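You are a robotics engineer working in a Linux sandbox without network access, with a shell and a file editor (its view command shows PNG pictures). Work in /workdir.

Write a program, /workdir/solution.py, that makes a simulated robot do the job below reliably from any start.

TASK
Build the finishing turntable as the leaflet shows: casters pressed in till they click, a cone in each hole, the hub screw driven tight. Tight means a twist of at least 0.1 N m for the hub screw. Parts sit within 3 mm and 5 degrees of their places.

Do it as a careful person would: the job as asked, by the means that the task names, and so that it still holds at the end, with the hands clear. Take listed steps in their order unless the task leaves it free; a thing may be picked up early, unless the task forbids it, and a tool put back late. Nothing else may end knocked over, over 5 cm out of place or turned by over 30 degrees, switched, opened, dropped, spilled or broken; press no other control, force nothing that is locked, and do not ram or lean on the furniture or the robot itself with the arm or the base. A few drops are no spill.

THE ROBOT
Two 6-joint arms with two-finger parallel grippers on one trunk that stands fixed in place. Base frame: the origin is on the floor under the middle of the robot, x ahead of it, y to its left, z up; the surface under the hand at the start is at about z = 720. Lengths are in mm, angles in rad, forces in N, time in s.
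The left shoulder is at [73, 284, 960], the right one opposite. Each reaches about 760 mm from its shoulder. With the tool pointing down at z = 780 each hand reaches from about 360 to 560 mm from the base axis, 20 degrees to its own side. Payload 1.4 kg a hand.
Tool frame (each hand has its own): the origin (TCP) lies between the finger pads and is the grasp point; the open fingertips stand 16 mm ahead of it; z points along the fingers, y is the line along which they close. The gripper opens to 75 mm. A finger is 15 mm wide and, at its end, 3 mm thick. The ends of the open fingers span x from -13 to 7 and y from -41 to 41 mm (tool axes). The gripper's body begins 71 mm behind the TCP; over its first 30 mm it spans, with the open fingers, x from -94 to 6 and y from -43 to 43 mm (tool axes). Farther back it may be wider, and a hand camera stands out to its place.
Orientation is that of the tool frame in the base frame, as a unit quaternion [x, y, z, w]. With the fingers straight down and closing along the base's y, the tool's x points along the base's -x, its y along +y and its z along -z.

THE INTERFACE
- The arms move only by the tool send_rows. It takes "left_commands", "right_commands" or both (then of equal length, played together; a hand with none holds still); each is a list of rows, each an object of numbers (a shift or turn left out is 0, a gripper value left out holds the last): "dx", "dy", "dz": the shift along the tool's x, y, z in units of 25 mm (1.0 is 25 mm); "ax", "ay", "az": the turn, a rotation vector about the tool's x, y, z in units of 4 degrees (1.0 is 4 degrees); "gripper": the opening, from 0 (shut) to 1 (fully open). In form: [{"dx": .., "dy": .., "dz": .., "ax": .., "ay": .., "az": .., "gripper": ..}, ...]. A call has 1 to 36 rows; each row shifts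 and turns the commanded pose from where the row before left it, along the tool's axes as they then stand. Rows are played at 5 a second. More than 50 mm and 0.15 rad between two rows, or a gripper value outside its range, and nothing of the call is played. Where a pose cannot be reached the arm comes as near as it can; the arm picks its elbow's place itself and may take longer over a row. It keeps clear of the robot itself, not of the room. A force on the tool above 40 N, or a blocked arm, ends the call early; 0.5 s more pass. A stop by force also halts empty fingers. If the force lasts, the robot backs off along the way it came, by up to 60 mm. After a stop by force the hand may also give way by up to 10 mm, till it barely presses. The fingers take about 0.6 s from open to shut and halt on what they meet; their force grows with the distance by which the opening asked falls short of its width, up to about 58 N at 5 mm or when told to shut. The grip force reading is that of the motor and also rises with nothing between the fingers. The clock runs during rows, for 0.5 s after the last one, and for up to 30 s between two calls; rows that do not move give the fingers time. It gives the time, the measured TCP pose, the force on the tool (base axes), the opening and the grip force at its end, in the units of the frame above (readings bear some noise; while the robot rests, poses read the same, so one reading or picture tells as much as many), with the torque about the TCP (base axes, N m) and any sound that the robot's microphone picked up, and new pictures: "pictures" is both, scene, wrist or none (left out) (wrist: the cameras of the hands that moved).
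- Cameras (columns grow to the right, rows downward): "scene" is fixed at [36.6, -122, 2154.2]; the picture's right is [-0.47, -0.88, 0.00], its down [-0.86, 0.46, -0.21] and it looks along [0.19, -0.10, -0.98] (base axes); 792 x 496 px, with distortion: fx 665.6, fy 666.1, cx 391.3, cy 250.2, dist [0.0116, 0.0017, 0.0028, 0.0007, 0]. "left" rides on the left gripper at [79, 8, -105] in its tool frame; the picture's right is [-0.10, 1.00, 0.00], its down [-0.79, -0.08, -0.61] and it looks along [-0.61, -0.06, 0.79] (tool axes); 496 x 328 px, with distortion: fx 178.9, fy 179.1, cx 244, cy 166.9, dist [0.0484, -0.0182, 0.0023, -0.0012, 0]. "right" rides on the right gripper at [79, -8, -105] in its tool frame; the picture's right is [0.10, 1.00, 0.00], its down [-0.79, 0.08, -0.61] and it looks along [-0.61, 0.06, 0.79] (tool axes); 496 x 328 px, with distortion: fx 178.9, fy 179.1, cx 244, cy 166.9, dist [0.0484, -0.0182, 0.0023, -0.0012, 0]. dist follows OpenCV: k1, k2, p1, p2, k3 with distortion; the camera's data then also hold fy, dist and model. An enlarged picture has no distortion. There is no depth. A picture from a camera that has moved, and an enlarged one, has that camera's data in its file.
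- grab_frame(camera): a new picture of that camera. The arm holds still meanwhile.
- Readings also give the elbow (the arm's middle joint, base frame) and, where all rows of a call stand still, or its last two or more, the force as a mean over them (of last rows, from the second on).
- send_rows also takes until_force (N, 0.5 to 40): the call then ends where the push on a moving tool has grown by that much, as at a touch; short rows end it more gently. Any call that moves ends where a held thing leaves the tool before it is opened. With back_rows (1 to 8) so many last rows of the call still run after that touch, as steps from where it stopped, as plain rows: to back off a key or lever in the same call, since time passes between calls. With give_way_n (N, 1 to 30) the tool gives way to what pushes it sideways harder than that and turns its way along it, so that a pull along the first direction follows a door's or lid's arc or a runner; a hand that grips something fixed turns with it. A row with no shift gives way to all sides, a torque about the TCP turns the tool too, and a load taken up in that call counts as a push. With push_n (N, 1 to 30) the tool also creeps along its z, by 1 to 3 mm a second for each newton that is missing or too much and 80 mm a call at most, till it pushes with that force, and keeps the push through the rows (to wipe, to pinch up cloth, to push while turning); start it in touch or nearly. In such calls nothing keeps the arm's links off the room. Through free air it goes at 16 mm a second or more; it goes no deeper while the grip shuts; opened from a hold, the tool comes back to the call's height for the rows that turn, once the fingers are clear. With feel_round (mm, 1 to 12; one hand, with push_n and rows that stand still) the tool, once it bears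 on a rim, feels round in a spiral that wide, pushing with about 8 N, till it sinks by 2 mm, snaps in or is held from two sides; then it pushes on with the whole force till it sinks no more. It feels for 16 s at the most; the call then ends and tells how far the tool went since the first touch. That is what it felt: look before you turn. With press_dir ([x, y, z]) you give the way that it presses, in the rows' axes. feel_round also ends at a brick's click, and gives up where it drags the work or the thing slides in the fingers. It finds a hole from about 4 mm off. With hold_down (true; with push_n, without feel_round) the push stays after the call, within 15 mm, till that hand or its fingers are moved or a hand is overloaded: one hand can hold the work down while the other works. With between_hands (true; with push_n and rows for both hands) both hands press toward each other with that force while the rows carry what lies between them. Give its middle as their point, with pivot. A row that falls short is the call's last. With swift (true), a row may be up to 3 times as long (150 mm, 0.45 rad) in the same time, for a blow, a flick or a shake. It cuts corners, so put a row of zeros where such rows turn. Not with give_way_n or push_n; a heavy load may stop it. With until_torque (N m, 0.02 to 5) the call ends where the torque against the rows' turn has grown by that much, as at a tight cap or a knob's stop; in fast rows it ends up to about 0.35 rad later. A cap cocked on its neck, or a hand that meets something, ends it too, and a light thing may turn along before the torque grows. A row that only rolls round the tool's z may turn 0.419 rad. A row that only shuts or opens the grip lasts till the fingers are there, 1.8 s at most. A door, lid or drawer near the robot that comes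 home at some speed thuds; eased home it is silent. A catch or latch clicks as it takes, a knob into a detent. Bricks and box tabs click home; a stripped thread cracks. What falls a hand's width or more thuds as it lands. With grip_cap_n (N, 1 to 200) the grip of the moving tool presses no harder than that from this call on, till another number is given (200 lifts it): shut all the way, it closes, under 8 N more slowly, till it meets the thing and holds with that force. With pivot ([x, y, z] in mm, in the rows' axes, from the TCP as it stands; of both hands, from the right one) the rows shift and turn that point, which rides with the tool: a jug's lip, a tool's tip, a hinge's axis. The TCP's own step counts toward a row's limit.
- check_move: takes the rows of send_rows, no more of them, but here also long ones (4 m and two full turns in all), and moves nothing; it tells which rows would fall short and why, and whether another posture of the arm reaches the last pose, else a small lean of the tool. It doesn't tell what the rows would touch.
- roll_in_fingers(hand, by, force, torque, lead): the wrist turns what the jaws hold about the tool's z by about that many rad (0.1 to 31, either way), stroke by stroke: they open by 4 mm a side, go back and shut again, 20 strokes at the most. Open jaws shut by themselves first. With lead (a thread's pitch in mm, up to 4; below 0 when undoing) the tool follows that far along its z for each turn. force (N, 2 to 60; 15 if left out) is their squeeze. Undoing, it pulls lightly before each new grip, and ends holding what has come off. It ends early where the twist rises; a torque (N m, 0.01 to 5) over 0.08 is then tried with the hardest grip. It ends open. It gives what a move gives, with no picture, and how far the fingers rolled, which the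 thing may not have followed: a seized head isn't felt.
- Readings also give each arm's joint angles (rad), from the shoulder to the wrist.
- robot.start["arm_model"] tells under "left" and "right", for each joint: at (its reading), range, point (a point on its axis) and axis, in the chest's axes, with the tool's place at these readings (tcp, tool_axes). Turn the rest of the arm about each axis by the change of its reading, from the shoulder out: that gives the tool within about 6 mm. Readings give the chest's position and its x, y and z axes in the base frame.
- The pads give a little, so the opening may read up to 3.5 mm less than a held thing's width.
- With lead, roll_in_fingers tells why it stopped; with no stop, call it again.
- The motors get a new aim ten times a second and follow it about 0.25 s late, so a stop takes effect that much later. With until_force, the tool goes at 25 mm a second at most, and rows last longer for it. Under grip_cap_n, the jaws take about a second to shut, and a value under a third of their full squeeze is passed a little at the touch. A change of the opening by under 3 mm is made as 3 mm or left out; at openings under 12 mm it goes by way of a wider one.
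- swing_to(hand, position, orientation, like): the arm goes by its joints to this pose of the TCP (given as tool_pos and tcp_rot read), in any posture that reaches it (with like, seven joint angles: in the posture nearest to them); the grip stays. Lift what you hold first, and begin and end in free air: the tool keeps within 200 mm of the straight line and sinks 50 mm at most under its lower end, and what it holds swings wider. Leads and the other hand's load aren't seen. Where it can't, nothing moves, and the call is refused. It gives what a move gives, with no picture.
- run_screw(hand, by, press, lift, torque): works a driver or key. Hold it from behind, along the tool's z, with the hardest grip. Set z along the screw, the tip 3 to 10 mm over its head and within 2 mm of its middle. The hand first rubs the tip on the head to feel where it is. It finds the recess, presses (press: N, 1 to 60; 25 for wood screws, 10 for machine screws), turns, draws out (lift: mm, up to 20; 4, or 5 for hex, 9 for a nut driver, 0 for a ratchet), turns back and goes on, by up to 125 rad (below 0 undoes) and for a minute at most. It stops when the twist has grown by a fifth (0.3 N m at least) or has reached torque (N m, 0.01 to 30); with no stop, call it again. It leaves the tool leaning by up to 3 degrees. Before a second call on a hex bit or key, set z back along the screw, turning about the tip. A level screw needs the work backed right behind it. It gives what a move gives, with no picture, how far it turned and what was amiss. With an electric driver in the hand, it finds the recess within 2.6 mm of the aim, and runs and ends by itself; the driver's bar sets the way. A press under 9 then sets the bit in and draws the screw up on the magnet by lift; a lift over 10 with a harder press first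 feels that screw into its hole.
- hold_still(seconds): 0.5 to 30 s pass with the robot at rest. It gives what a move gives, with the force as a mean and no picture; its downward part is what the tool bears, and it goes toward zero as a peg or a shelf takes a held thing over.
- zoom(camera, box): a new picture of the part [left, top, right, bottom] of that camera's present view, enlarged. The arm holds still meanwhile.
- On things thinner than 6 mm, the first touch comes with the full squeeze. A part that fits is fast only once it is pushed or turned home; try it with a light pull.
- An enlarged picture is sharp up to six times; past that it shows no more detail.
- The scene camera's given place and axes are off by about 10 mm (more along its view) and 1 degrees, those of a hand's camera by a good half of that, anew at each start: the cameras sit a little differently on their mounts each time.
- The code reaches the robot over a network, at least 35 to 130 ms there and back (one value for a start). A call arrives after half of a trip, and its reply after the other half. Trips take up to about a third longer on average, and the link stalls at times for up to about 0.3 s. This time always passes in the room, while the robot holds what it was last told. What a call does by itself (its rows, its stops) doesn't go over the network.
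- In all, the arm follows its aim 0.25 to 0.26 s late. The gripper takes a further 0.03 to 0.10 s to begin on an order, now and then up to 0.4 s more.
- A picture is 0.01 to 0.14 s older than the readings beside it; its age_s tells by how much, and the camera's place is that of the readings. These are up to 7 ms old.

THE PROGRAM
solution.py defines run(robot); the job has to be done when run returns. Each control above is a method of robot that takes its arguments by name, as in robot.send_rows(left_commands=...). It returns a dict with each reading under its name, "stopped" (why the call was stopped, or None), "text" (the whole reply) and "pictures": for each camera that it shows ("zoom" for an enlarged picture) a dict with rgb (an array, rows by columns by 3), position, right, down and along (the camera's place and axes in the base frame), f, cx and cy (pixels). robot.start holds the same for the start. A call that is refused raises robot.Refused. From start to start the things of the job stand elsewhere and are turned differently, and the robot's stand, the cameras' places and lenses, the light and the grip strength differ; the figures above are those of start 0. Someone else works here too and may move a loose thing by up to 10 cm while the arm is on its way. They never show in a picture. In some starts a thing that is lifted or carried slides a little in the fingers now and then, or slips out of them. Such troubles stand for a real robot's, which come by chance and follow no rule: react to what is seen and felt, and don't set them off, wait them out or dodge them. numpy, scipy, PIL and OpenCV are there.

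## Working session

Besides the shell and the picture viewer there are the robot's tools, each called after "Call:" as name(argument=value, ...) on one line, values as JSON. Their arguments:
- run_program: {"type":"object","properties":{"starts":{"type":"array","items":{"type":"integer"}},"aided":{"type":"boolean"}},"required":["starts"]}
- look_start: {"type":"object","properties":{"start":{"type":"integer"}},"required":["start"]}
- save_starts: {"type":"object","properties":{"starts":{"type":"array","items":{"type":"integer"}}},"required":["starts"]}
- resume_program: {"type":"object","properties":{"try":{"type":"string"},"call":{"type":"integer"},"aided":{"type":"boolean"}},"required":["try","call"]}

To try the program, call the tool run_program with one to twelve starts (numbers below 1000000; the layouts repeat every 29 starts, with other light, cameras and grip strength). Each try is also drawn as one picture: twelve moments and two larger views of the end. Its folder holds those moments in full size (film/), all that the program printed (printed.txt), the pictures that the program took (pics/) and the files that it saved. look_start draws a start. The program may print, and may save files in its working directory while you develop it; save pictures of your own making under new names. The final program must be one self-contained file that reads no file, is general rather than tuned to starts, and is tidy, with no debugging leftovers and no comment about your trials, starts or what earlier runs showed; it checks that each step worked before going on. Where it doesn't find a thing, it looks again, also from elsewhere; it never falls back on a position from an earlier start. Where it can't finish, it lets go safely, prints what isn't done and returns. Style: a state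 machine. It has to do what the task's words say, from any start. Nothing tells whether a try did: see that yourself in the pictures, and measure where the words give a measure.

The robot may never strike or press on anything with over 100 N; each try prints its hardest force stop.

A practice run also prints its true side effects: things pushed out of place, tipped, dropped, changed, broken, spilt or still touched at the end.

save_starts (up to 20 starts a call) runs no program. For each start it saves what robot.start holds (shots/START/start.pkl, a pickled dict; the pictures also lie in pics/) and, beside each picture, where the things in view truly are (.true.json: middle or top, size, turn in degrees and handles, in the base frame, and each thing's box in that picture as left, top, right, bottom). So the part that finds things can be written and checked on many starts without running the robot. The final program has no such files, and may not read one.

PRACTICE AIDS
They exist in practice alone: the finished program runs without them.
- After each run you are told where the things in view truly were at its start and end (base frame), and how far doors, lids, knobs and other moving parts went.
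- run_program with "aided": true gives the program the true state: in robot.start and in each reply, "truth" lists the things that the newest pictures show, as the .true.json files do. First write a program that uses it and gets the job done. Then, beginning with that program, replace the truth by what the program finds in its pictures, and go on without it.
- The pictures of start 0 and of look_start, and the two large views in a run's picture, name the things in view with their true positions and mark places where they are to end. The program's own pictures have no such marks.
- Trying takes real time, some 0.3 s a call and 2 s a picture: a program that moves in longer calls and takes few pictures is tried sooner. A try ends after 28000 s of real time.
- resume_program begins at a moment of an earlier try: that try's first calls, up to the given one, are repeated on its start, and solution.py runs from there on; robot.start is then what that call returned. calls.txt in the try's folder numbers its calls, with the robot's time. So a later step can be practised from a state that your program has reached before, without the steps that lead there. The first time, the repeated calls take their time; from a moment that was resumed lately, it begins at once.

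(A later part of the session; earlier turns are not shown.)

```bash
cd /workdir && cat src/j_pilot.py src/k_hand.py
```

```text
# ---------------------------------------------------------------- finding ways for an arm

class Pilot(Arm):
    """An arm that keeps clear of what the scene holds, and passes above any small part, known or not."""

    LOWEST_WAY = 835

    def __init__(self, robot, hand, calibration, scene):
        super().__init__(robot, hand, calibration)
        self.scene = scene
        self.parked = joints_for(self.side, hand_pose([300, 370 * self.side, 1060], 0, 20))

    def forearm(self, q):
        points = joint_frames(self.side, q)[0]
        return points[..., 3:4, :] + (points[..., 2:3, :] - points[..., 3:4, :]) * np.linspace(0, 1, 6)[:, None]

    def note_place(self, q):
        """Enter this arm in the scene at these joint angles, for the other one to keep clear of."""
        hand = np.array([[-12, 0, -15, 50], [-44, 0, -80, 85], [-44, 0, -170, 50], [80, 0, -115, 35]], float)
        spheres = [np.c_[carry(self.tool(q), hand[:, :3]), hand[:, 3]], np.c_[self.forearm(q), np.full(6, 50)]]
        if self.held:
            spheres.append(np.c_[carry(self.tool(q) @ self.held.pose, self.held.shape.spheres[:, :3]), self.held.shape.spheres[:, 3]])
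        self.scene.arms[self.hand] = Thing(Balls(np.concatenate(spheres)), np.eye(4))

    def gaps(self, q, opening, skip=(), held=None):
        """How far each piece of the hand, the forearm and a held thing is from anything else, at joint angles (n x 6)."""
        spheres, skip = FINGERS.spheres(opening), [*skip, self.scene.arms.get(self.hand)]
        spheres[:, 3] += 0.04 * (FINGERS.TIP - spheres[:, 2])
        if held:
            spheres = np.r_[spheres, np.c_[carry(held.pose, held.shape.spheres[:, :3]), held.shape.spheres[:, 3]]]
        hand = self.scene.distance(carry(self.tool(q), spheres[:, :3]), skip) - spheres[:, 3]
        return np.c_[hand, self.scene.distance(self.forearm(q), skip) - 45]

    def clearance(self, q, opening, held=None):
        return self.gaps(q, opening, held=held).min(-1)

    def reaches(self, T, room=0.06):
        """Joint angles for poses, and which of them are truly within reach."""
        q = self.joints(T)
        return q, (joint_room(q) > room) & (length(place(self.tool(q)) - place(T)) < 1.0)

    def between(self, a, b):
        step = step_between(forward(self.side, a), forward(self.side, b))
        span = max(length(step[3:]) / 42, length(step[:3]) / 0.125, abs(b - a).max() / 0.125)
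        return a + eased(span)[:, None] * (b - a)

    def escapes(self, q, height):
        """Paths from joint angles to a pose that much higher: straight up, or also drawn in or out."""
        T = self.tool(q)
        inward = unit((shoulder(self.side) - place(T)) * [1, 1, 0])
        for drift in (0 * inward, 0.3 * inward, [0.3, 0, 0], 0.7 * inward, [0.7, 0, -0.2], inward - [0, 0, 0.3]):
            path, fine = self.reaches(straight(T, shift(*height * (drift + np.array([0, 0, 1]))) @ T), 0.0)
            if fine.all():
                yield path
        yield np.array([q])

    def route(self, goal, opening):
        """The lowest way to the goal's joint angles that keeps clear, and by how much it does."""
        ends = np.array([self.q, goal])
        tight, spots = self.clearance(ends, opening, self.held), place(self.tool(ends))

        def spare(path):
            dense = np.concatenate([path, (path[1:] + path[:-1]) / 2])
            gone = length(place(self.tool(dense))[:, None] - spots)
            needed = np.minimum((np.minimum(tight, 30) - 3 + 0.2 * np.maximum(gone - 25, 0)).min(1), 25)
            return (self.clearance(dense, opening, self.held) - needed).min()

        def first_clear(paths):
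            best = None
            for path in paths:
                trial = path, spare(path)
                best = trial if best is None or trial[1] > best[1] else best
                if best[1] >= 0:
                    break
            return best

        def by_level(level):
            up, down = (first_clear(self.escapes(q, level - z))[0] if level > z + 10 else np.array([q])
                        for q, z in zip(ends, spots[:, 2]))
            return np.concatenate([up[len(up) < 2:], self.between(up[-1], down[-1]), down[-2::-1], [goal]])

        nearby = length((spots[1] - spots[0])[:2]) < 25 and abs(goal - self.q).max() < 0.5
        return first_clear(by_level(level) for level in [0] * int(nearby) + [*range(self.LOWEST_WAY, 1200, 45)])

    def travel(self, goal, opening=None):
        """Go round all obstacles to the goal's joint angles."""
        path, spare = self.route(goal, max(self.opening, opening or 0))
        if spare < -15:
            raise Trouble(f"the {self.hand} arm has no clear way")
        self.follow(path, opening)

    def park(self):
        if abs(self.q - self.parked).max() > 0.1:
            self.travel(self.parked)

    def viewpoint(self, target, distance, slant=25.0, unlike=(), apart=40.0, margin=25.0, skip=()):
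        """Joint angles and cost of the best pose to see a point from about that far and at that slant from
        the vertical, if possible from another direction than the views that it should be unlike."""
        bearing = np.degrees(np.arctan2(*(target - shoulder(self.side))[1::-1]))
        yaw, pitch, stretch = grid(bearing + np.arange(-100, 101, 20), np.arange(-25, 66, 10), [1, 1.3, 1.7, 2.3]).T
        T = hand_pose(np.zeros(3), yaw, pitch)
        camera = place(inverse(self.calibration.tool_in_camera(self.hand)))
        sight = T[:, :3, :3] @ [-0.26, 0, 0.966]
        T = placed(T, target - sight * distance * stretch[:, None] - T[:, :3, :3] @ camera)
        q, fine = self.reaches(T)
        cost = abs(np.degrees(np.arccos(np.minimum(-sight[:, 2], 1))) - slant) / 15 + 2.5 * np.log(stretch) + 0.4 * abs(q - self.q).max(1)
        for view in unlike:
            cost += np.maximum(apart - np.degrees(np.arccos(np.clip(sight @ unit(target - view.eye), -1, 1))), 0) / 7
        for k in [k for k in np.argsort(cost) if fine[k]][:60]:
            line = target - sight[k] * np.arange(35, distance * stretch[k] - 20, 12)[:, None]
            if self.scene.distance(line, [*skip, self.scene.arms.get(self.hand)]).min() > 8 \
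                    and self.clearance(q[k:k + 1], self.opening, held=self.held)[0] > margin:
                return q[k], cost[k]
        return None, np.inf

    def look(self, target, radius):
        """An enlarged picture in which what the hand holds is masked."""
        view = super().look(target, radius)
        return view.without(self.held.shape.hulls(view.tool @ self.held.pose)) if self.held else view
# ---------------------------------------------------------------- taking and placing parts

def heading_of(T):
    return np.degrees(np.arctan2(T[..., 1, 2], T[..., 0, 2]))


def spun(poses, angles):
    return (poses[..., None, :, :] @ turn(2, np.radians(angles))).reshape(-1, 4, 4)


def ways_round(pose):
    """Poses that look the same as a turned part's pose, and whose y is about level."""
    level = leaning(place(pose), heading_of(pose), tilt_of(pose))
    if not 12 < tilt_of(pose) < 168:
        return spun(level, np.arange(0, 360, 15))
    return spun(level, np.add.outer([0, 180], [-24, -12, 0, 12, 24]).ravel())


class Takings:
    """Ways to take a part: their costs, the part's poses in the fingers, the tool's poses, and the openings."""

    def __init__(self, costs, grasps, poses, openings):
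        self.costs, self.grasps, self.poses, self.openings = costs, grasps, poses, openings

    def __getitem__(self, keep):
        return Takings(self.costs[keep], self.grasps[keep], self.poses[keep], self.openings[keep])

    def thinned(self):
        """The two best for each lean of the part in the fingers."""
        alike = self.grasps[:, :3, 2] @ self.grasps[:, :3, 2].T > 0.999
        return self[(alike & (self.costs < self.costs[:, None])).sum(1) < 2]


class Transfer:
    """A way for an arm to move a part: how it is taken, the tool's pose at which it is set down,
    the seat that it goes into (None on the table), and the cost of it all."""

    def __init__(self, arm, cost, taking, setting, seat):
        self.arm, self.cost, self.setting, self.seat = arm, cost, setting, seat
        self.grasp, self.taking, self.opening = taking.grasps, taking.poses, taking.openings


class Hand(Pilot):
    """An arm that takes parts and sets them in."""

    PADS = np.array([[-1, 11, 0], [-1, 12.8, 1], [-3.5, 13, 2], [1.8, 13, 2]])
    FINGERTIPS = np.array([-1.0, 0.0, FINGERS.TIP])
    RELEASE, HOPELESS = 9.0, 45.0

    def __init__(self, *arguments):
        super().__init__(*arguments)
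        self.shunned = []

    def grasps(self, shape, pads=4, step=5):
        """A part's possible poses in the fingers, and the cost of the place on the pads (x, z, cost) that each uses."""
        pad, height, lean = grid(range(pads), shape.grips, np.arange(-180, 180, step)).T
        x, z, cost = self.PADS[pad.astype(int)].T
        return shift(x, 0, z) @ inverse(hand_pose(np.zeros(3), 0, lean)) @ shift(z=-height), cost

    def awkwardness(self, q):
        """The cost of joint angles near their ends, with a twisted wrist, or like some at which things went wrong."""
        return (12 * np.maximum(0.3 - joint_room(q), 0) + 0.3 * q[:, 5] ** 2 + 2 * (q[:, 4] - np.pi / 2) ** 2
                + sum(8 * np.exp(-(length(q - other) / 0.35) ** 2) for other in self.shunned))

    def ease(self, T, opening, skip=(), lift=30.0):
        """The cost of working at tool poses: infinite out of reach, and high close to anything."""
        cost = np.full(len(T), np.inf)
        likely = np.nonzero((T[:, 2, 2] < -0.45) & (abs(T[:, 2, 1]) < 0.5))[0]
        likely = likely[joint_room(joints_for(self.side, T[likely])) > -0.08]
        for some in np.array_split(likely, len(likely) // 800 + 1):
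            q, fine = self.reaches(T[some], 0.05)
            fine &= self.reaches(raised(T[some], lift), 0.03)[1]
            if fine.any():
                q, some = q[fine], some[fine]
                gaps = self.gaps(q, opening, skip)
                slant = np.degrees(np.arccos(np.minimum(-T[some, 2, 2], 1)))
                cost[some] = (0.004 * (np.maximum(6 - gaps, 0) ** 2).sum(1) + 12 * np.maximum(0.8 - gaps.min(1), 0)
                              + (slant / 25) ** 2 * np.where(T[some, 2, 0] < 0, 1.3, 1) + 25 * T[some, 2, 1] ** 2
                              + self.awkwardness(q))
        return cost

    def ease_table(self, poses, grasps, opening, skip, lift=30.0):
        """The tool's poses and their costs for each grasp (rows) and each of a part's poses (columns)."""
        T = poses @ inverse(grasps)[:, None]
        return T, self.ease(T.reshape(-1, 4, 4), opening, skip, lift).reshape(T.shape[:2])

    def takings(self, part):
        """The best way to take a part by each grasp that this hand can use."""
        grasps, pad_cost = self.grasps(part.shape)
        poses, openings = ways_round(part.pose), part.shape.width + np.array([14.0, 7.0])
        if part.shape is SLEEVE:
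            poses = np.r_[poses, ways_round(part.pose @ shift(z=SLEEVE.height) @ turn(1, np.pi))]
        (T, wide), (_, narrow) = (self.ease_table(poses, grasps, opening, [part]) for opening in openings)
        costs = np.c_[wide, narrow + 2]
        which, column = np.divmod(costs.argmin(1), len(poses))
        takings = Takings(pad_cost + costs.min(1), grasps, T[np.arange(len(T)), column], openings[which])
        return takings[takings.costs < self.HOPELESS]

    def holding(self):
        """The present grasp as the only way to take the held part."""
        return Takings(np.zeros(1), self.held.pose[None], self.pose[None], np.array([self.opening]))

    def transfers(self, part, takings, goals, further=0.0, seat=None):
        """The best way, if there is one, to bring a part to one of the goal poses, each with a further cost."""
        lift = seat.entry + 22 if seat else 30.0
        T, costs = self.ease_table(goals, takings.grasps, part.shape.width + self.RELEASE, [part], lift)
        totals = np.where(costs < self.HOPELESS, costs + takings.costs[:, None] + further, np.inf)
        if not np.isfinite(totals).any():
            return []
        row, column = np.unravel_index(totals.argmin(), totals.shape)
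        return [Transfer(self, totals[row, column], takings[row], T[row, column], seat)]

    def rise(self, height):
        self.follow(next(self.escapes(self.q, height)))

    def hover(self, T, least, most, opening=None):
        """Travel to above a tool pose, as high within these bounds as the arm gets there."""
        q, fine = self.reaches(raised(T, np.linspace(least, most, 6)), 0.0)
        if not fine.any():
            raise Trouble(f"the {self.hand} arm doesn't reach far enough")
        self.travel(q[fine][-1], opening)

    def pinched(self, pose):
        """The point on the axis of a part (pose in the tool's axes) that lies between the pads."""
        return place(pose) + pose[:3, 2] * (pose[:3, 2] @ ([0, 0, 11] - place(pose)))

    def grip(self, part):
        """Shut the fingers on a part, which squares itself between them, and take up its weight."""
        self.rest(3, 0)
        if abs(self.opening + 1.5 - part.shape.width) > 3:
            raise Trouble(f"the fingers shut to {self.opening} mm on the {part.shape.name}")
        pose = inverse(self.pose) @ part.pose
        middle = self.pinched(pose)
        squared = nudged(np.eye(4), np.r_[np.cross(pose[:3, 2], unit(pose[:3, 2] * [1, 0, 1])), 0, 0, 0])
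        self.held = Thing(part.shape, shift(*middle * [1, 0, 1]) @ squared @ shift(*-middle) @ pose)
        self.scene.remove(part)
        self.send([self.order + self.bearing(self.q) / self.STIFFNESS])

    def has_lost(self):
        return bool(self.held) and self.opening < self.held.shape.width - 4.5

    def inspect(self):
        """Measure where the held part sits, as it may have slid or turned between the pads."""
        held = self.held
        if self.has_lost():
            raise Trouble(f"the {held.shape.name} has left the fingers")
        view = Arm.look(self, carry(self.pose, held.middle[None])[0], 0.65 * held.shape.extent + 14)
        pad, axis = self.pinched(held.pose), held.pose[:3, 2]
        prior = spread_matrix((1, 2, 10), 1e3, view.tool[:3, :3] @ np.c_[np.cross([0, 1, 0], axis), [0, 1, 0], axis]) \
            + spread_matrix(1e3, (1.5, 0.7, 1.0), view.tool[:3, :3])
        fit = fit_pose(held.shape, view.tool @ held.pose, [view], prior, (2.5, 1.5, 1.0, 0.6))
        if fit.support < 0.6:
            x, z, lean = grid(np.arange(-6, 6.1, 1.0), np.arange(-6, 6.1, 1.0), np.arange(-12, 13, 4)).T
            poses = view.tool @ shift(x + pad[0], 0, z + pad[2]) @ turn(1, np.radians(lean)) @ shift(*-pad * [1, 0, 1]) @ held.pose
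            start = poses[edge_score(held.shape.edges(view, fit.pose), poses, view, 0.8).argmax()]
            slid = fit_pose(held.shape, start, [view], prior, (1.5, 1.0, 0.6))
            fit = slid if slid.support > fit.support + 0.1 else fit
        held.pose = inverse(view.tool) @ fit.pose
        return fit.support

    @property
    def foot(self):
        return place(self.pose @ self.held.pose)

    def upright_at(self, goal):
        """The tool pose, turned as little as can be, at which the held part has the goal's place and axis."""
        part = self.pose @ self.held.pose
        return placed(nudged(part, np.r_[np.cross(part[:3, 2], goal[:3, 2]), 0, 0, 0]), place(goal)) @ inverse(self.held.pose)

    def aim(self, goal, heights, tolerance, rounds=6):
        """Hover where the held thing's foot will sink to the goal; gives the number of nudges that it took."""
        point = place(self.held.pose)
        for count in range(rounds):
            T = self.above(self.upright_at(goal), point, heights)
            if length(self.miss(T, point)) < tolerance:
                return count
            self.nudge(T, point)
        return rounds

    def sink_to(self, height):
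        self.creep(self.sinking(place(self.held.pose))[0] * (self.foot[2] - height), 4)

    def peck(self, rim, entry):
        """Feel whether the held part sinks into a hole whose rim is at that height."""
        proof = min(4.5, entry - 1.0)
        self.sink_to(rim - 2.5)
        self.press([0, 0, -4], place(self.held.pose), 0.5)
        if 1.8 < rim - self.foot[2] < proof:
            self.relax()
            self.move(raised(self.pose, -6), 3)
        depth = rim - self.foot[2]
        self.relax()
        return depth > proof

    def let_go(self, opening):
        """Hand the held thing's weight over and open without stirring it; gives the thing as it was left."""
        thing, self.held = Thing(self.held.shape, self.pose @ self.held.pose), None
        self.relax()
        self.rest(3, opening)
        return thing
```

```bash
cd /workdir && cat src/n_job.py
```

```text
# ---------------------------------------------------------------- the job, as a state machine

class State(Enum):
    SURVEY = auto()
    CHOOSE = auto()
    SEARCH = auto()
    EXAMINE = auto()
    TAKE = auto()
    CARRY = auto()
    SET_DOWN = auto()
    INSERT = auto()
    CLICK = auto()
    CHECK = auto()
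    FETCH_DRIVER = auto()
    SEAT_BIT = auto()
    DRIVE = auto()
    RETURN_DRIVER = auto()
    FINAL_CHECK = auto()
    RECOVER = auto()
    GIVE_UP = auto()
    DONE = auto()


def leaflet(scene):
    """All seats, in the leaflet's order."""
    return ([Seat(scene, CASTER, BASE, (*hole, 11), 10, 10) for hole in BASE.holes]
            + [Seat(scene, SLEEVE, BASE, (0, 0, 21), 46), Seat(scene, PLATTER, BASE, (0, 0, 35), 32)]
            + [Seat(scene, CONE, PLATTER, (*hole, 4), 8, 8) for hole in PLATTER.holes]
            + [Seat(scene, WASHER, PLATTER, (0, 0, 28.4), 3.6), Seat(scene, SCREW, PLATTER, (0, 0, 28), 9.4, 9.4)])


class Job:
    """Each state is a method of the same name that does one step, checks it, and gives the next state.
    Trouble in any of them leads to RECOVER."""

    PECKS = np.array([(0, 0), (0, 0), (1, 0), (-1, 0), (0, 1), (0, -1), (2, 0), (-2, 0),
                      (1.3, 1.3), (-1.3, -1.3), (1.3, -1.3), (-1.3, 1.3), (3, 0), (-3, 0)])
    ABOVE_ALL = TABLE + 96
    THREAD = 6.6
    MOST_TROUBLES, MOST_STATES, MOST_SETBACKS = 45, 500, 6

    def __init__(self, robot):
        self.robot, self.cell = robot, Cell(robot)
        self.scene = self.cell.scene
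        self.free = leaflet(self.scene)
        self.washer, self.screw = self.free[-2:]
        self.arm = self.part = self.move = self.unchecked = self.driver_home = None
        self.places, self.setbacks = [], []
        self.sweeps = self.searches = self.troubles = self.drives = self.reviews = 0
        self.balked = self.tight = self.quitting = False
        self.driven = 0.0

    def run(self, state=State.SURVEY):
        count = 0
        while state is not State.DONE and count < self.MOST_STATES + 20:
            count += 1
            state = self.step(State.GIVE_UP if count == self.MOST_STATES else state)
        missing = [f"{count} {shape.name}(s) not fitted" for shape, count in Counter(seat.shape for seat in self.free).items()]
        missing += ["the hub screw isn't tight"] * (not self.tight)
        missing += ["the driver isn't back in its block"] * (self.driver_home is not None)
        print("Not done: " + "; ".join(missing) if missing else "The turntable is built.")

    def step(self, state):
        try:
            return getattr(self, state.name.lower())()
        except (Trouble, self.robot.Refused, np.linalg.LinAlgError) as trouble:
            print(f"{state.name}: {trouble}")
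            self.troubles += 1
            if state in (State.EXAMINE, State.TAKE):
                self.setbacks.append(self.part.middle)
            if state in (State.TAKE, State.INSERT, State.SET_DOWN, State.FETCH_DRIVER, State.DRIVE):
                self.arm.shunned.append(self.arm.q)
            return State.RECOVER

    @property
    def seats(self):
        """The free seats of the leaflet's present step."""
        return [seat for seat in self.free if seat.shape is self.free[0].shape]

    @property
    def wanted(self):
        return Counter(seat.shape for seat in self.free if seat.shape is not PLATTER)

    def use(self, arm):
        self.arm = arm
        self.cell.make_way(arm)
        return arm

    def setbacks_at(self, part):
        return sum(length(part.middle - place) < 20 for place in self.setbacks)

    # ------------------------------------------------------------ finding parts

    def survey(self):
        cell = self.cell
        if self.sweeps == 3:
            return State.GIVE_UP
        self.sweeps += 1
        for arm in cell.arms.values():
            arm.swing(arm.parked)
        cell.calibrate(cell.sweep(15 * (self.sweeps - 1)))
        cell.place_fixtures()
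        if any(shape not in self.scene.fixtures for shape in (BASE, PLATTER, DRIVER)):
            return State.SURVEY
        cell.study_base()
        cell.place_fixtures()
        cell.notice(cell.survey, self.wanted, np.array([200.0, -130.0, TABLE]), 720)
        cell.survey = None
        return State.CHOOSE

    def choose(self):
        if not self.free:
            return State.FINAL_CHECK if self.tight else State.FETCH_DRIVER
        things = [*self.scene.loose, *self.scene.fixtures.values()]
        parts = [part for part in things if part.shape is self.free[0].shape and self.setbacks_at(part) < self.MOST_SETBACKS]
        if not parts:
            return State.GIVE_UP if self.free[0].shape is PLATTER else State.SEARCH

        def difficulty(part):
            nearest = min((length(other.middle - part.middle) for other in self.scene.loose if other is not part), default=99)
            return 3 * self.setbacks_at(part) + (tilt_of(part.pose) > 20) + (nearest < 50) - part.agreement

        self.part = min(parts, key=difficulty)
        return State.EXAMINE

    def search(self):
        """Look closely at the next place where a missing part may lie: first where one was lost, then all over."""
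        if not self.places:
            if self.searches == 2:
                return State.GIVE_UP
            self.searches += 1
            rows = [grid([x], np.arange(-640, 480, 170)[::way] + 60 * self.searches - 60, [TABLE])
                    for x, way in ((280, 1), (450, -1), (620, 1))]
            self.places = [place for place in np.concatenate(rows) if self.scene.has_room_near(place)]
        target = self.places.pop(0)
        views = [self.cell.sight(target, 290, 170, slant=10 + 12 * (self.searches // 2))]
        views += [self.cell.arms[views[0].hand].look(spot, 80) for spot in target + grid([-60, 60], [-60, 60], [0])]
        self.cell.notice(views, self.wanted, target, 150)
        return State.CHOOSE

    def examine(self):
        """Look closely at the chosen part and its neighbours, and plan its move."""
        cell, part, views = self.cell, self.part, []
        if part.shape is PLATTER:
            if not cell.track(PLATTER, cell.sight(part.middle, 280, 130, slant=15), 10, 12):
                cell.refind(PLATTER)
        else:
            for slant in (30, 12):
                views.append(cell.sight(part.middle, 170, 55, slant=slant, unlike=views, apart=30, skip=[part]))
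            cell.notice(views, self.wanted, part.middle, 60)
            same = [other for other in self.scene.loose if other.shape is part.shape and length(other.middle - part.middle) < 30]
            if not same:
                self.setbacks += [part.middle] * 2
                self.places.insert(0, part.middle * [1, 1, 0] + [0, 0, TABLE])
                return State.SEARCH
            self.part = part = min(same, key=lambda other: length(other.middle - part.middle))
        self.move = plan_move(cell, part, {arm: arm.takings(part) for arm in cell.arms.values()}, self.seats)
        if self.move is None or self.move.cost > DEAD_END:
            raise Trouble(f"no hand can move the {part.shape.name} at {part.middle.round()}")
        return State.TAKE

    # ------------------------------------------------------------ moving parts

    def take(self):
        arm, part, move = self.use(self.move.arm), self.part, self.move
        if part.shape is not PLATTER:
            part.pose = move.taking @ move.grasp
        offset = place(move.taking) - part.middle
        arm.hover(move.taking, 30, 40, move.opening)
        self.cell.follow_part(arm, part)
        arm.move(placed(move.taking, part.middle + offset + [0, 0, 4]), 15)
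        for _ in range(3):
            arm.settle(placed(move.taking, part.middle + offset), arm.FINGERTIPS, 1.0, 4)
            self.cell.follow_part(arm, part)
            if length((part.middle + offset - place(arm.pose)) @ move.taking[:3, :3] * [1, 0.6, 1]) < 1.8:
                break
        arm.grip(part)
        arm.move(raised(arm.pose, 30), 25)
        self.balked = False
        return State.CARRY

    def carry(self):
        """Bring the held part over a free seat, or over a free spot of the table, as suits the way it is held."""
        cell, arm = self.cell, self.use(self.arm)
        arm.inspect()
        part, ways = Thing(arm.held.shape, arm.pose @ arm.held.pose), {arm: arm.holding()}
        self.move = cheapest(detours(cell, part, ways, self.seats)) if self.balked else plan_move(cell, part, ways, self.seats)
        if self.move is None:
            arm.shunned, self.balked = [], not self.balked
            raise Trouble(f"there is no place for the held {part.shape.name}")
        seat = self.move.seat
        if seat is None:
            arm.hover(self.move.setting, 30, 50)
            return State.SET_DOWN
        arm.hover(self.move.setting, seat.entry + 22, max(seat.entry + 22, self.ABOVE_ALL - seat.pose[2, 3]))
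        plate = self.scene.fixtures[seat.plate]
        if part.shape is PLATTER:
            there = cell.fit_plate(BASE, cell.sight(plate.middle, 320, 130, slant=60, skip=[plate]), 8, 4).support > 0.4
        else:
            there = cell.track(seat.plate, arm.look(plate.middle, 130), 10, 12)
        if there:
            return State.INSERT
        self.use(arm).park()
        cell.refind(seat.plate)
        return State.CARRY

    def set_down(self):
        arm = self.arm
        goal = self.move.setting @ arm.held.pose
        arm.move(raised(self.move.setting, 5), 15)
        arm.aim(goal, (1.5, 4), 1.5)
        arm.sink_to(goal[2, 3] - 2.5)
        self.part = arm.let_go(arm.held.shape.width + arm.RELEASE)
        if self.part.shape is PLATTER:
            self.cell.place_plate(PLATTER, self.part.pose)
        else:
            self.scene.loose.append(self.part)
        arm.move(raised(arm.pose, 30), 25)
        return State.GIVE_UP if self.quitting else State.CHOOSE

    def insert(self):
        """Aim by sight, feel for the hole, and lower the part into it."""
        arm, seat = self.arm, self.move.seat
        blind, arm.sounds = seat.shape is PLATTER, []
        across = unit(arm.pose[:3, 1] * [1, 1, 0])
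        for ahead, aside in self.PECKS * (2.2 if blind else 1.2):
            offset = shift(*(ahead * np.cross(across, [0, 0, 1]) + aside * across + [0, 0, seat.entry]))
            arm.move(raised(arm.upright_at(offset @ seat.pose), 6), 12)
            for look in range(3):
                arm.inspect()
                if not blind and not self.cell.track(seat.plate, arm.look(self.scene.fixtures[seat.plate].middle, 130)):
                    return State.CARRY
                if arm.aim(offset @ seat.pose, (1.5, 3.5), 0.6) <= look:
                    break
            if arm.peck(seat.pose[2, 3] + seat.entry, seat.entry):
                arm.move(arm.upright_at(placed(seat.pose, [*arm.foot[:2], seat.pose[2, 3] - 3])), 6)
                if arm.foot[2] < seat.pose[2, 3] + 3.5:
                    break
                arm.relax()
        else:
            self.balked = True
            arm.move(raised(arm.upright_at(seat.pose), seat.entry + 20), 12)
            raise Trouble(f"the {seat.shape.name} didn't go into its seat")
        self.unchecked = seat
        part = arm.let_go(seat.shape.width + arm.RELEASE)
        if blind:
            self.cell.place_plate(PLATTER, placed(part.pose, place(seat.pose)))
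            self.scene.fitted = [other for other in self.scene.fitted if other.shape is SLEEVE]
        else:
            self.scene.fitted.append(seat)
        arm.move(raised(arm.pose, 25), 25)
        return State.CLICK if seat.shape is CASTER else State.CHECK

    def click(self):
        """Press a caster home with the shut fingertips, harder and harder till it clicks."""
        seat = self.unchecked
        top = seat.pose @ shift(z=CASTER.height)
        for _ in range(3):
            if any("snap" in arm.sounds for arm in self.cell.arms.values()):
                break
            push = cheapest(plan_push(arm, place(top)) for arm in self.cell.arms.values())
            arm = self.use(push.arm)
            arm.hover(push.pose, 12, 20, 0)
            if not self.cell.track(BASE, arm.look(self.scene.fixtures[BASE].middle, 130), 8):
                self.cell.refind(BASE)
                return State.CLICK
            T = placed(push.pose, place(push.pose) + place(seat.pose @ shift(z=CASTER.height)) - place(top))
            arm.settle(raised(T, 5), arm.FINGERTIPS, 0.8, 5)
            arm.move(raised(T, -3), 4)
            for _ in range(5):
                if "snap" not in arm.sounds and arm.pose[2, 3] > T[2, 3] - 6:
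                    arm.press([0, 0, -6], arm.FINGERTIPS, 0.5)
            arm.relax()
            arm.move(raised(T, 25), 20)
        return self.settle_seat(any("snap" in arm.sounds for arm in self.cell.arms.values()))

    def check(self):
        """See that the part just set in sits in its place."""
        seat = self.unchecked
        if seat.shape is PLATTER:
            if not self.cell.track(PLATTER, self.cell.sight(seat.middle, 260, 130, slant=20, skip=[self.scene.fixtures[PLATTER]]), 6, 12):
                self.cell.refind(PLATTER)
            return self.settle_seat(True)
        return self.settle_seat(self.is_seated(seat))

    def is_seated(self, seat):
        offset, tilt, support = self.cell.measure_seat(seat)
        return offset < 2.6 and tilt < 6 and support > 0.35

    def settle_seat(self, filled):
        """Count the seat just worked on as filled, or its part as a loose one again."""
        seat, self.unchecked = self.unchecked, None
        for arm in self.cell.arms.values():
            arm.sounds = []
        if filled:
            self.free.remove(seat)
            self.searches = 0
            return State.CHOOSE
        print(f"the {seat.shape.name} doesn't sit in its place")
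        self.scene.fitted.remove(seat)
        self.part = Thing(seat.shape, seat.pose)
        self.scene.loose.append(self.part)
        return State.EXAMINE

    # ------------------------------------------------------------ the hub screw

    @property
    def screw_pose(self):
        return self.screw.pose @ shift(z=-self.driven)

    @property
    def screw_top(self):
        return self.screw_pose @ shift(z=SCREW.height)

    def fetch_driver(self):
        driver = self.scene.fixtures[DRIVER]
        self.move = cheapest(move for arm in self.cell.arms.values()
                             for move in plan_driving(arm, driver_takings(arm, driver), place(self.screw_top)))
        if self.move is None:
            print("no hand can bring the driver to the screw")
            return State.GIVE_UP
        arm = self.use(self.move.arm)
        arm.travel(arm.joints(self.move.taking @ shift(z=-DRIVER.APPROACH)), self.move.opening)
        fit = fit_pose(DRIVER, driver.pose, [arm.look(driver.middle + [0, 0, 20], 130)], spread_matrix((1, 1, 5), (3, 3, 2)), (6, 3, 1.5, 1))
        if fit.support < 0.3:
            self.cell.refind_driver()
            raise Trouble("the driver wasn't in front of the hand")
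        driver.pose = fit.pose
        T = driver.pose @ inverse(self.move.grasp)
        arm.move(T, 15)
        arm.settle(T, (0, 0, 0), 1.2, 4)
        arm.grip(driver)
        self.driver_home = driver.pose
        arm.move(raised(arm.pose, DRIVER.DRAW), 10)
        return State.SEAT_BIT

    def seat_bit(self):
        """Lower the bit into the screw's recess, watched from two sides by the other hand."""
        cell, arm = self.cell, self.use(self.arm)
        self.drives += 1
        move = cheapest(plan_driving(arm, arm.holding(), place(self.screw_top)))
        if move is None or self.drives > 5:
            return State.GIVE_UP
        arm.hover(move.setting, 22, 26)
        watcher, posts = cell.other(arm), []
        for _ in range(2):
            posts.append(cell.sight(place(self.screw_top), 220, 130, slant=65, unlike=posts, apart=70, skip=[self.screw]))
        if cell.fit_plate(PLATTER, posts[-1], 8, 6).support < 0.3:
            self.use(arm).park()
            cell.refind(PLATTER)
            return State.SEAT_BIT
        posts = [view.q for view in posts]
        for look in range(30):
            top, views = self.screw_top, []
            posts.reverse()
            for q in posts:
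                if abs(q - watcher.q).max() > 0.05:
                    watcher.travel(q)
                views.append(watcher.look(place(top) + [0, 0, 45], 75))
                if pin(views[-1], HEAD, self.screw_pose, [(WASHER, self.washer.pose)]) < 0.3:
                    raise Trouble("the screw's head isn't to be seen")
            arm.read(watcher.reply)
            tip, support = find_bit(views, arm.pose @ arm.held.pose, 6 if look else 16)
            if support < 0.35:
                raise Trouble("the driver's bit isn't to be seen")
            arm.held.pose = inverse(arm.pose) @ tip
            miss, way = place(tip) - place(top), arm.sinking(place(arm.held.pose))[1]
            if length(miss[:2]) < 1.3 and miss[2] < -1.8:
                return State.DRIVE
            if length((miss + way * max(miss[2], 0))[:2]) < 1.0 and -1.8 < miss[2] < 4:
                arm.sink_to(top[2, 3] - 5)
                continue
            if not 0.5 < miss[2] < 8 or tilt_of(tip) > 3:
                arm.move(raised(arm.upright_at(top), 6), 5)
            arm.aim(top, (1.5, 4), 0.5)
        raise Trouble("the bit didn't go into the recess")

    def drive(self):
        """Press the driver, which starts it, and follow the screw down till the clutch clicks."""
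        arm, point = self.arm, place(self.arm.held.pose)
        start, arm.sounds = arm.foot[2], []
        down = arm.joints(raised(arm.pose, -0.5)) - arm.joints(arm.pose)
        arm.press([0, 0, -15], point, 1.0)
        for spell in range(26):
            arm.send([arm.order + down * (spell < 12)] * 8)
            if "click" in arm.sounds:
                break
            if spell in (14, 19):
                arm.press([0, 0, -2.5], point, 0.5)
        arm.relax()
        self.driven = float(np.clip(self.driven + start - arm.foot[2], 0, self.THREAD))
        self.tight = "click" in arm.sounds and self.driven > self.THREAD / 2
        arm.move(raised(arm.pose, 22), 8)
        return State.RETURN_DRIVER if self.tight else State.SEAT_BIT

    def return_driver(self):
        arm = self.use(self.arm)
        rim = placed(self.driver_home, [*place(self.driver_home)[:2], TABLE + BLOCK.thickness])
        arm.hover(rim @ inverse(arm.held.pose), 12, 25)
        for offset in np.r_[np.zeros((2, 3)), ring(4, 0, 6), ring(8, 0, 12)]:
            goal = shift(*offset) @ rim
            arm.move(raised(goal @ inverse(arm.held.pose), 9), 8)
            arm.aim(goal, (4, 8), 1.0)
            arm.sink_to(rim[2, 3] - 12)
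            if arm.foot[2] < rim[2, 3] - 6:
                break
            arm.relax()
        else:
            raise Trouble("the bit didn't go into the block")
        arm.move(arm.upright_at(placed(rim, [*arm.foot[:2], DRIVER.REST - 2])), 10)
        arm.let_go(arm.FULL_OPENING)
        self.scene.set_fixture(DRIVER, self.driver_home)
        self.driver_home = None
        arm.move(arm.pose @ shift(z=-DRIVER.APPROACH), 15)
        return State.GIVE_UP if self.quitting else State.FINAL_CHECK

    # ------------------------------------------------------------ endings

    def final_check(self):
        """See that the cones are still in their holes, and take the hands clear."""
        self.reviews += 1
        for seat in [seat for seat in self.scene.fitted if seat.shape is CONE and self.reviews < 0]:
            if not self.is_seated(seat):
                self.free, self.unchecked = [seat], seat
                return self.settle_seat(False)
        for arm in self.cell.arms.values():
            self.use(arm).park()
        return State.DONE

    def recover(self):
        """Find out what the hands still hold, lift them clear, and take up the job where it makes sense."""
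        if self.troubles > self.MOST_TROUBLES and not self.quitting:
            return State.GIVE_UP
        if self.cell.survey is not None:
            return State.GIVE_UP if self.quitting else State.SURVEY
        for arm in self.cell.arms.values():
            arm.rest(2)
            if arm.has_lost():
                lost, arm.held = Thing(arm.held.shape, arm.pose @ arm.held.pose), None
                print(f"the {lost.shape.name} has slipped out of the {arm.hand} hand")
                self.places.insert(0, lost.middle * [1, 1, 0] + [0, 0, TABLE])
                if lost.shape is PLATTER:
                    self.scene.set_fixture(PLATTER, placed(np.eye(4), self.places[0]))
            if arm.pose[2, 3] < self.ABOVE_ALL:
                arm.relax()
                arm.rest(3, None if arm.held else max(arm.opening, self.move.opening if self.move else 0))
                arm.rise(self.ABOVE_ALL + 10 - arm.pose[2, 3])
        if self.quitting or self.driver_home is not None and not self.arm.held:
            return State.GIVE_UP
        if self.arm and self.arm.held:
            if self.arm.held.shape is DRIVER:
                return State.RETURN_DRIVER if self.tight else State.SEAT_BIT
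            return State.CARRY
        if self.unchecked:
            return State.CLICK if self.unchecked.shape is CASTER else State.CHECK
        return State.CHOOSE

    def give_up(self):
        """Put down what is held, and take the hands clear."""
        self.quitting = self.balked = True
        held = self.arm and self.arm.held
        if held and self.troubles < self.MOST_TROUBLES + 6:
            return State.RETURN_DRIVER if held.shape is DRIVER else State.CARRY
        if self.troubles < self.MOST_TROUBLES + 9:
            for arm in self.cell.arms.values():
                self.use(arm).park()
        return State.DONE


def run(robot):
    Job(robot).run()
```

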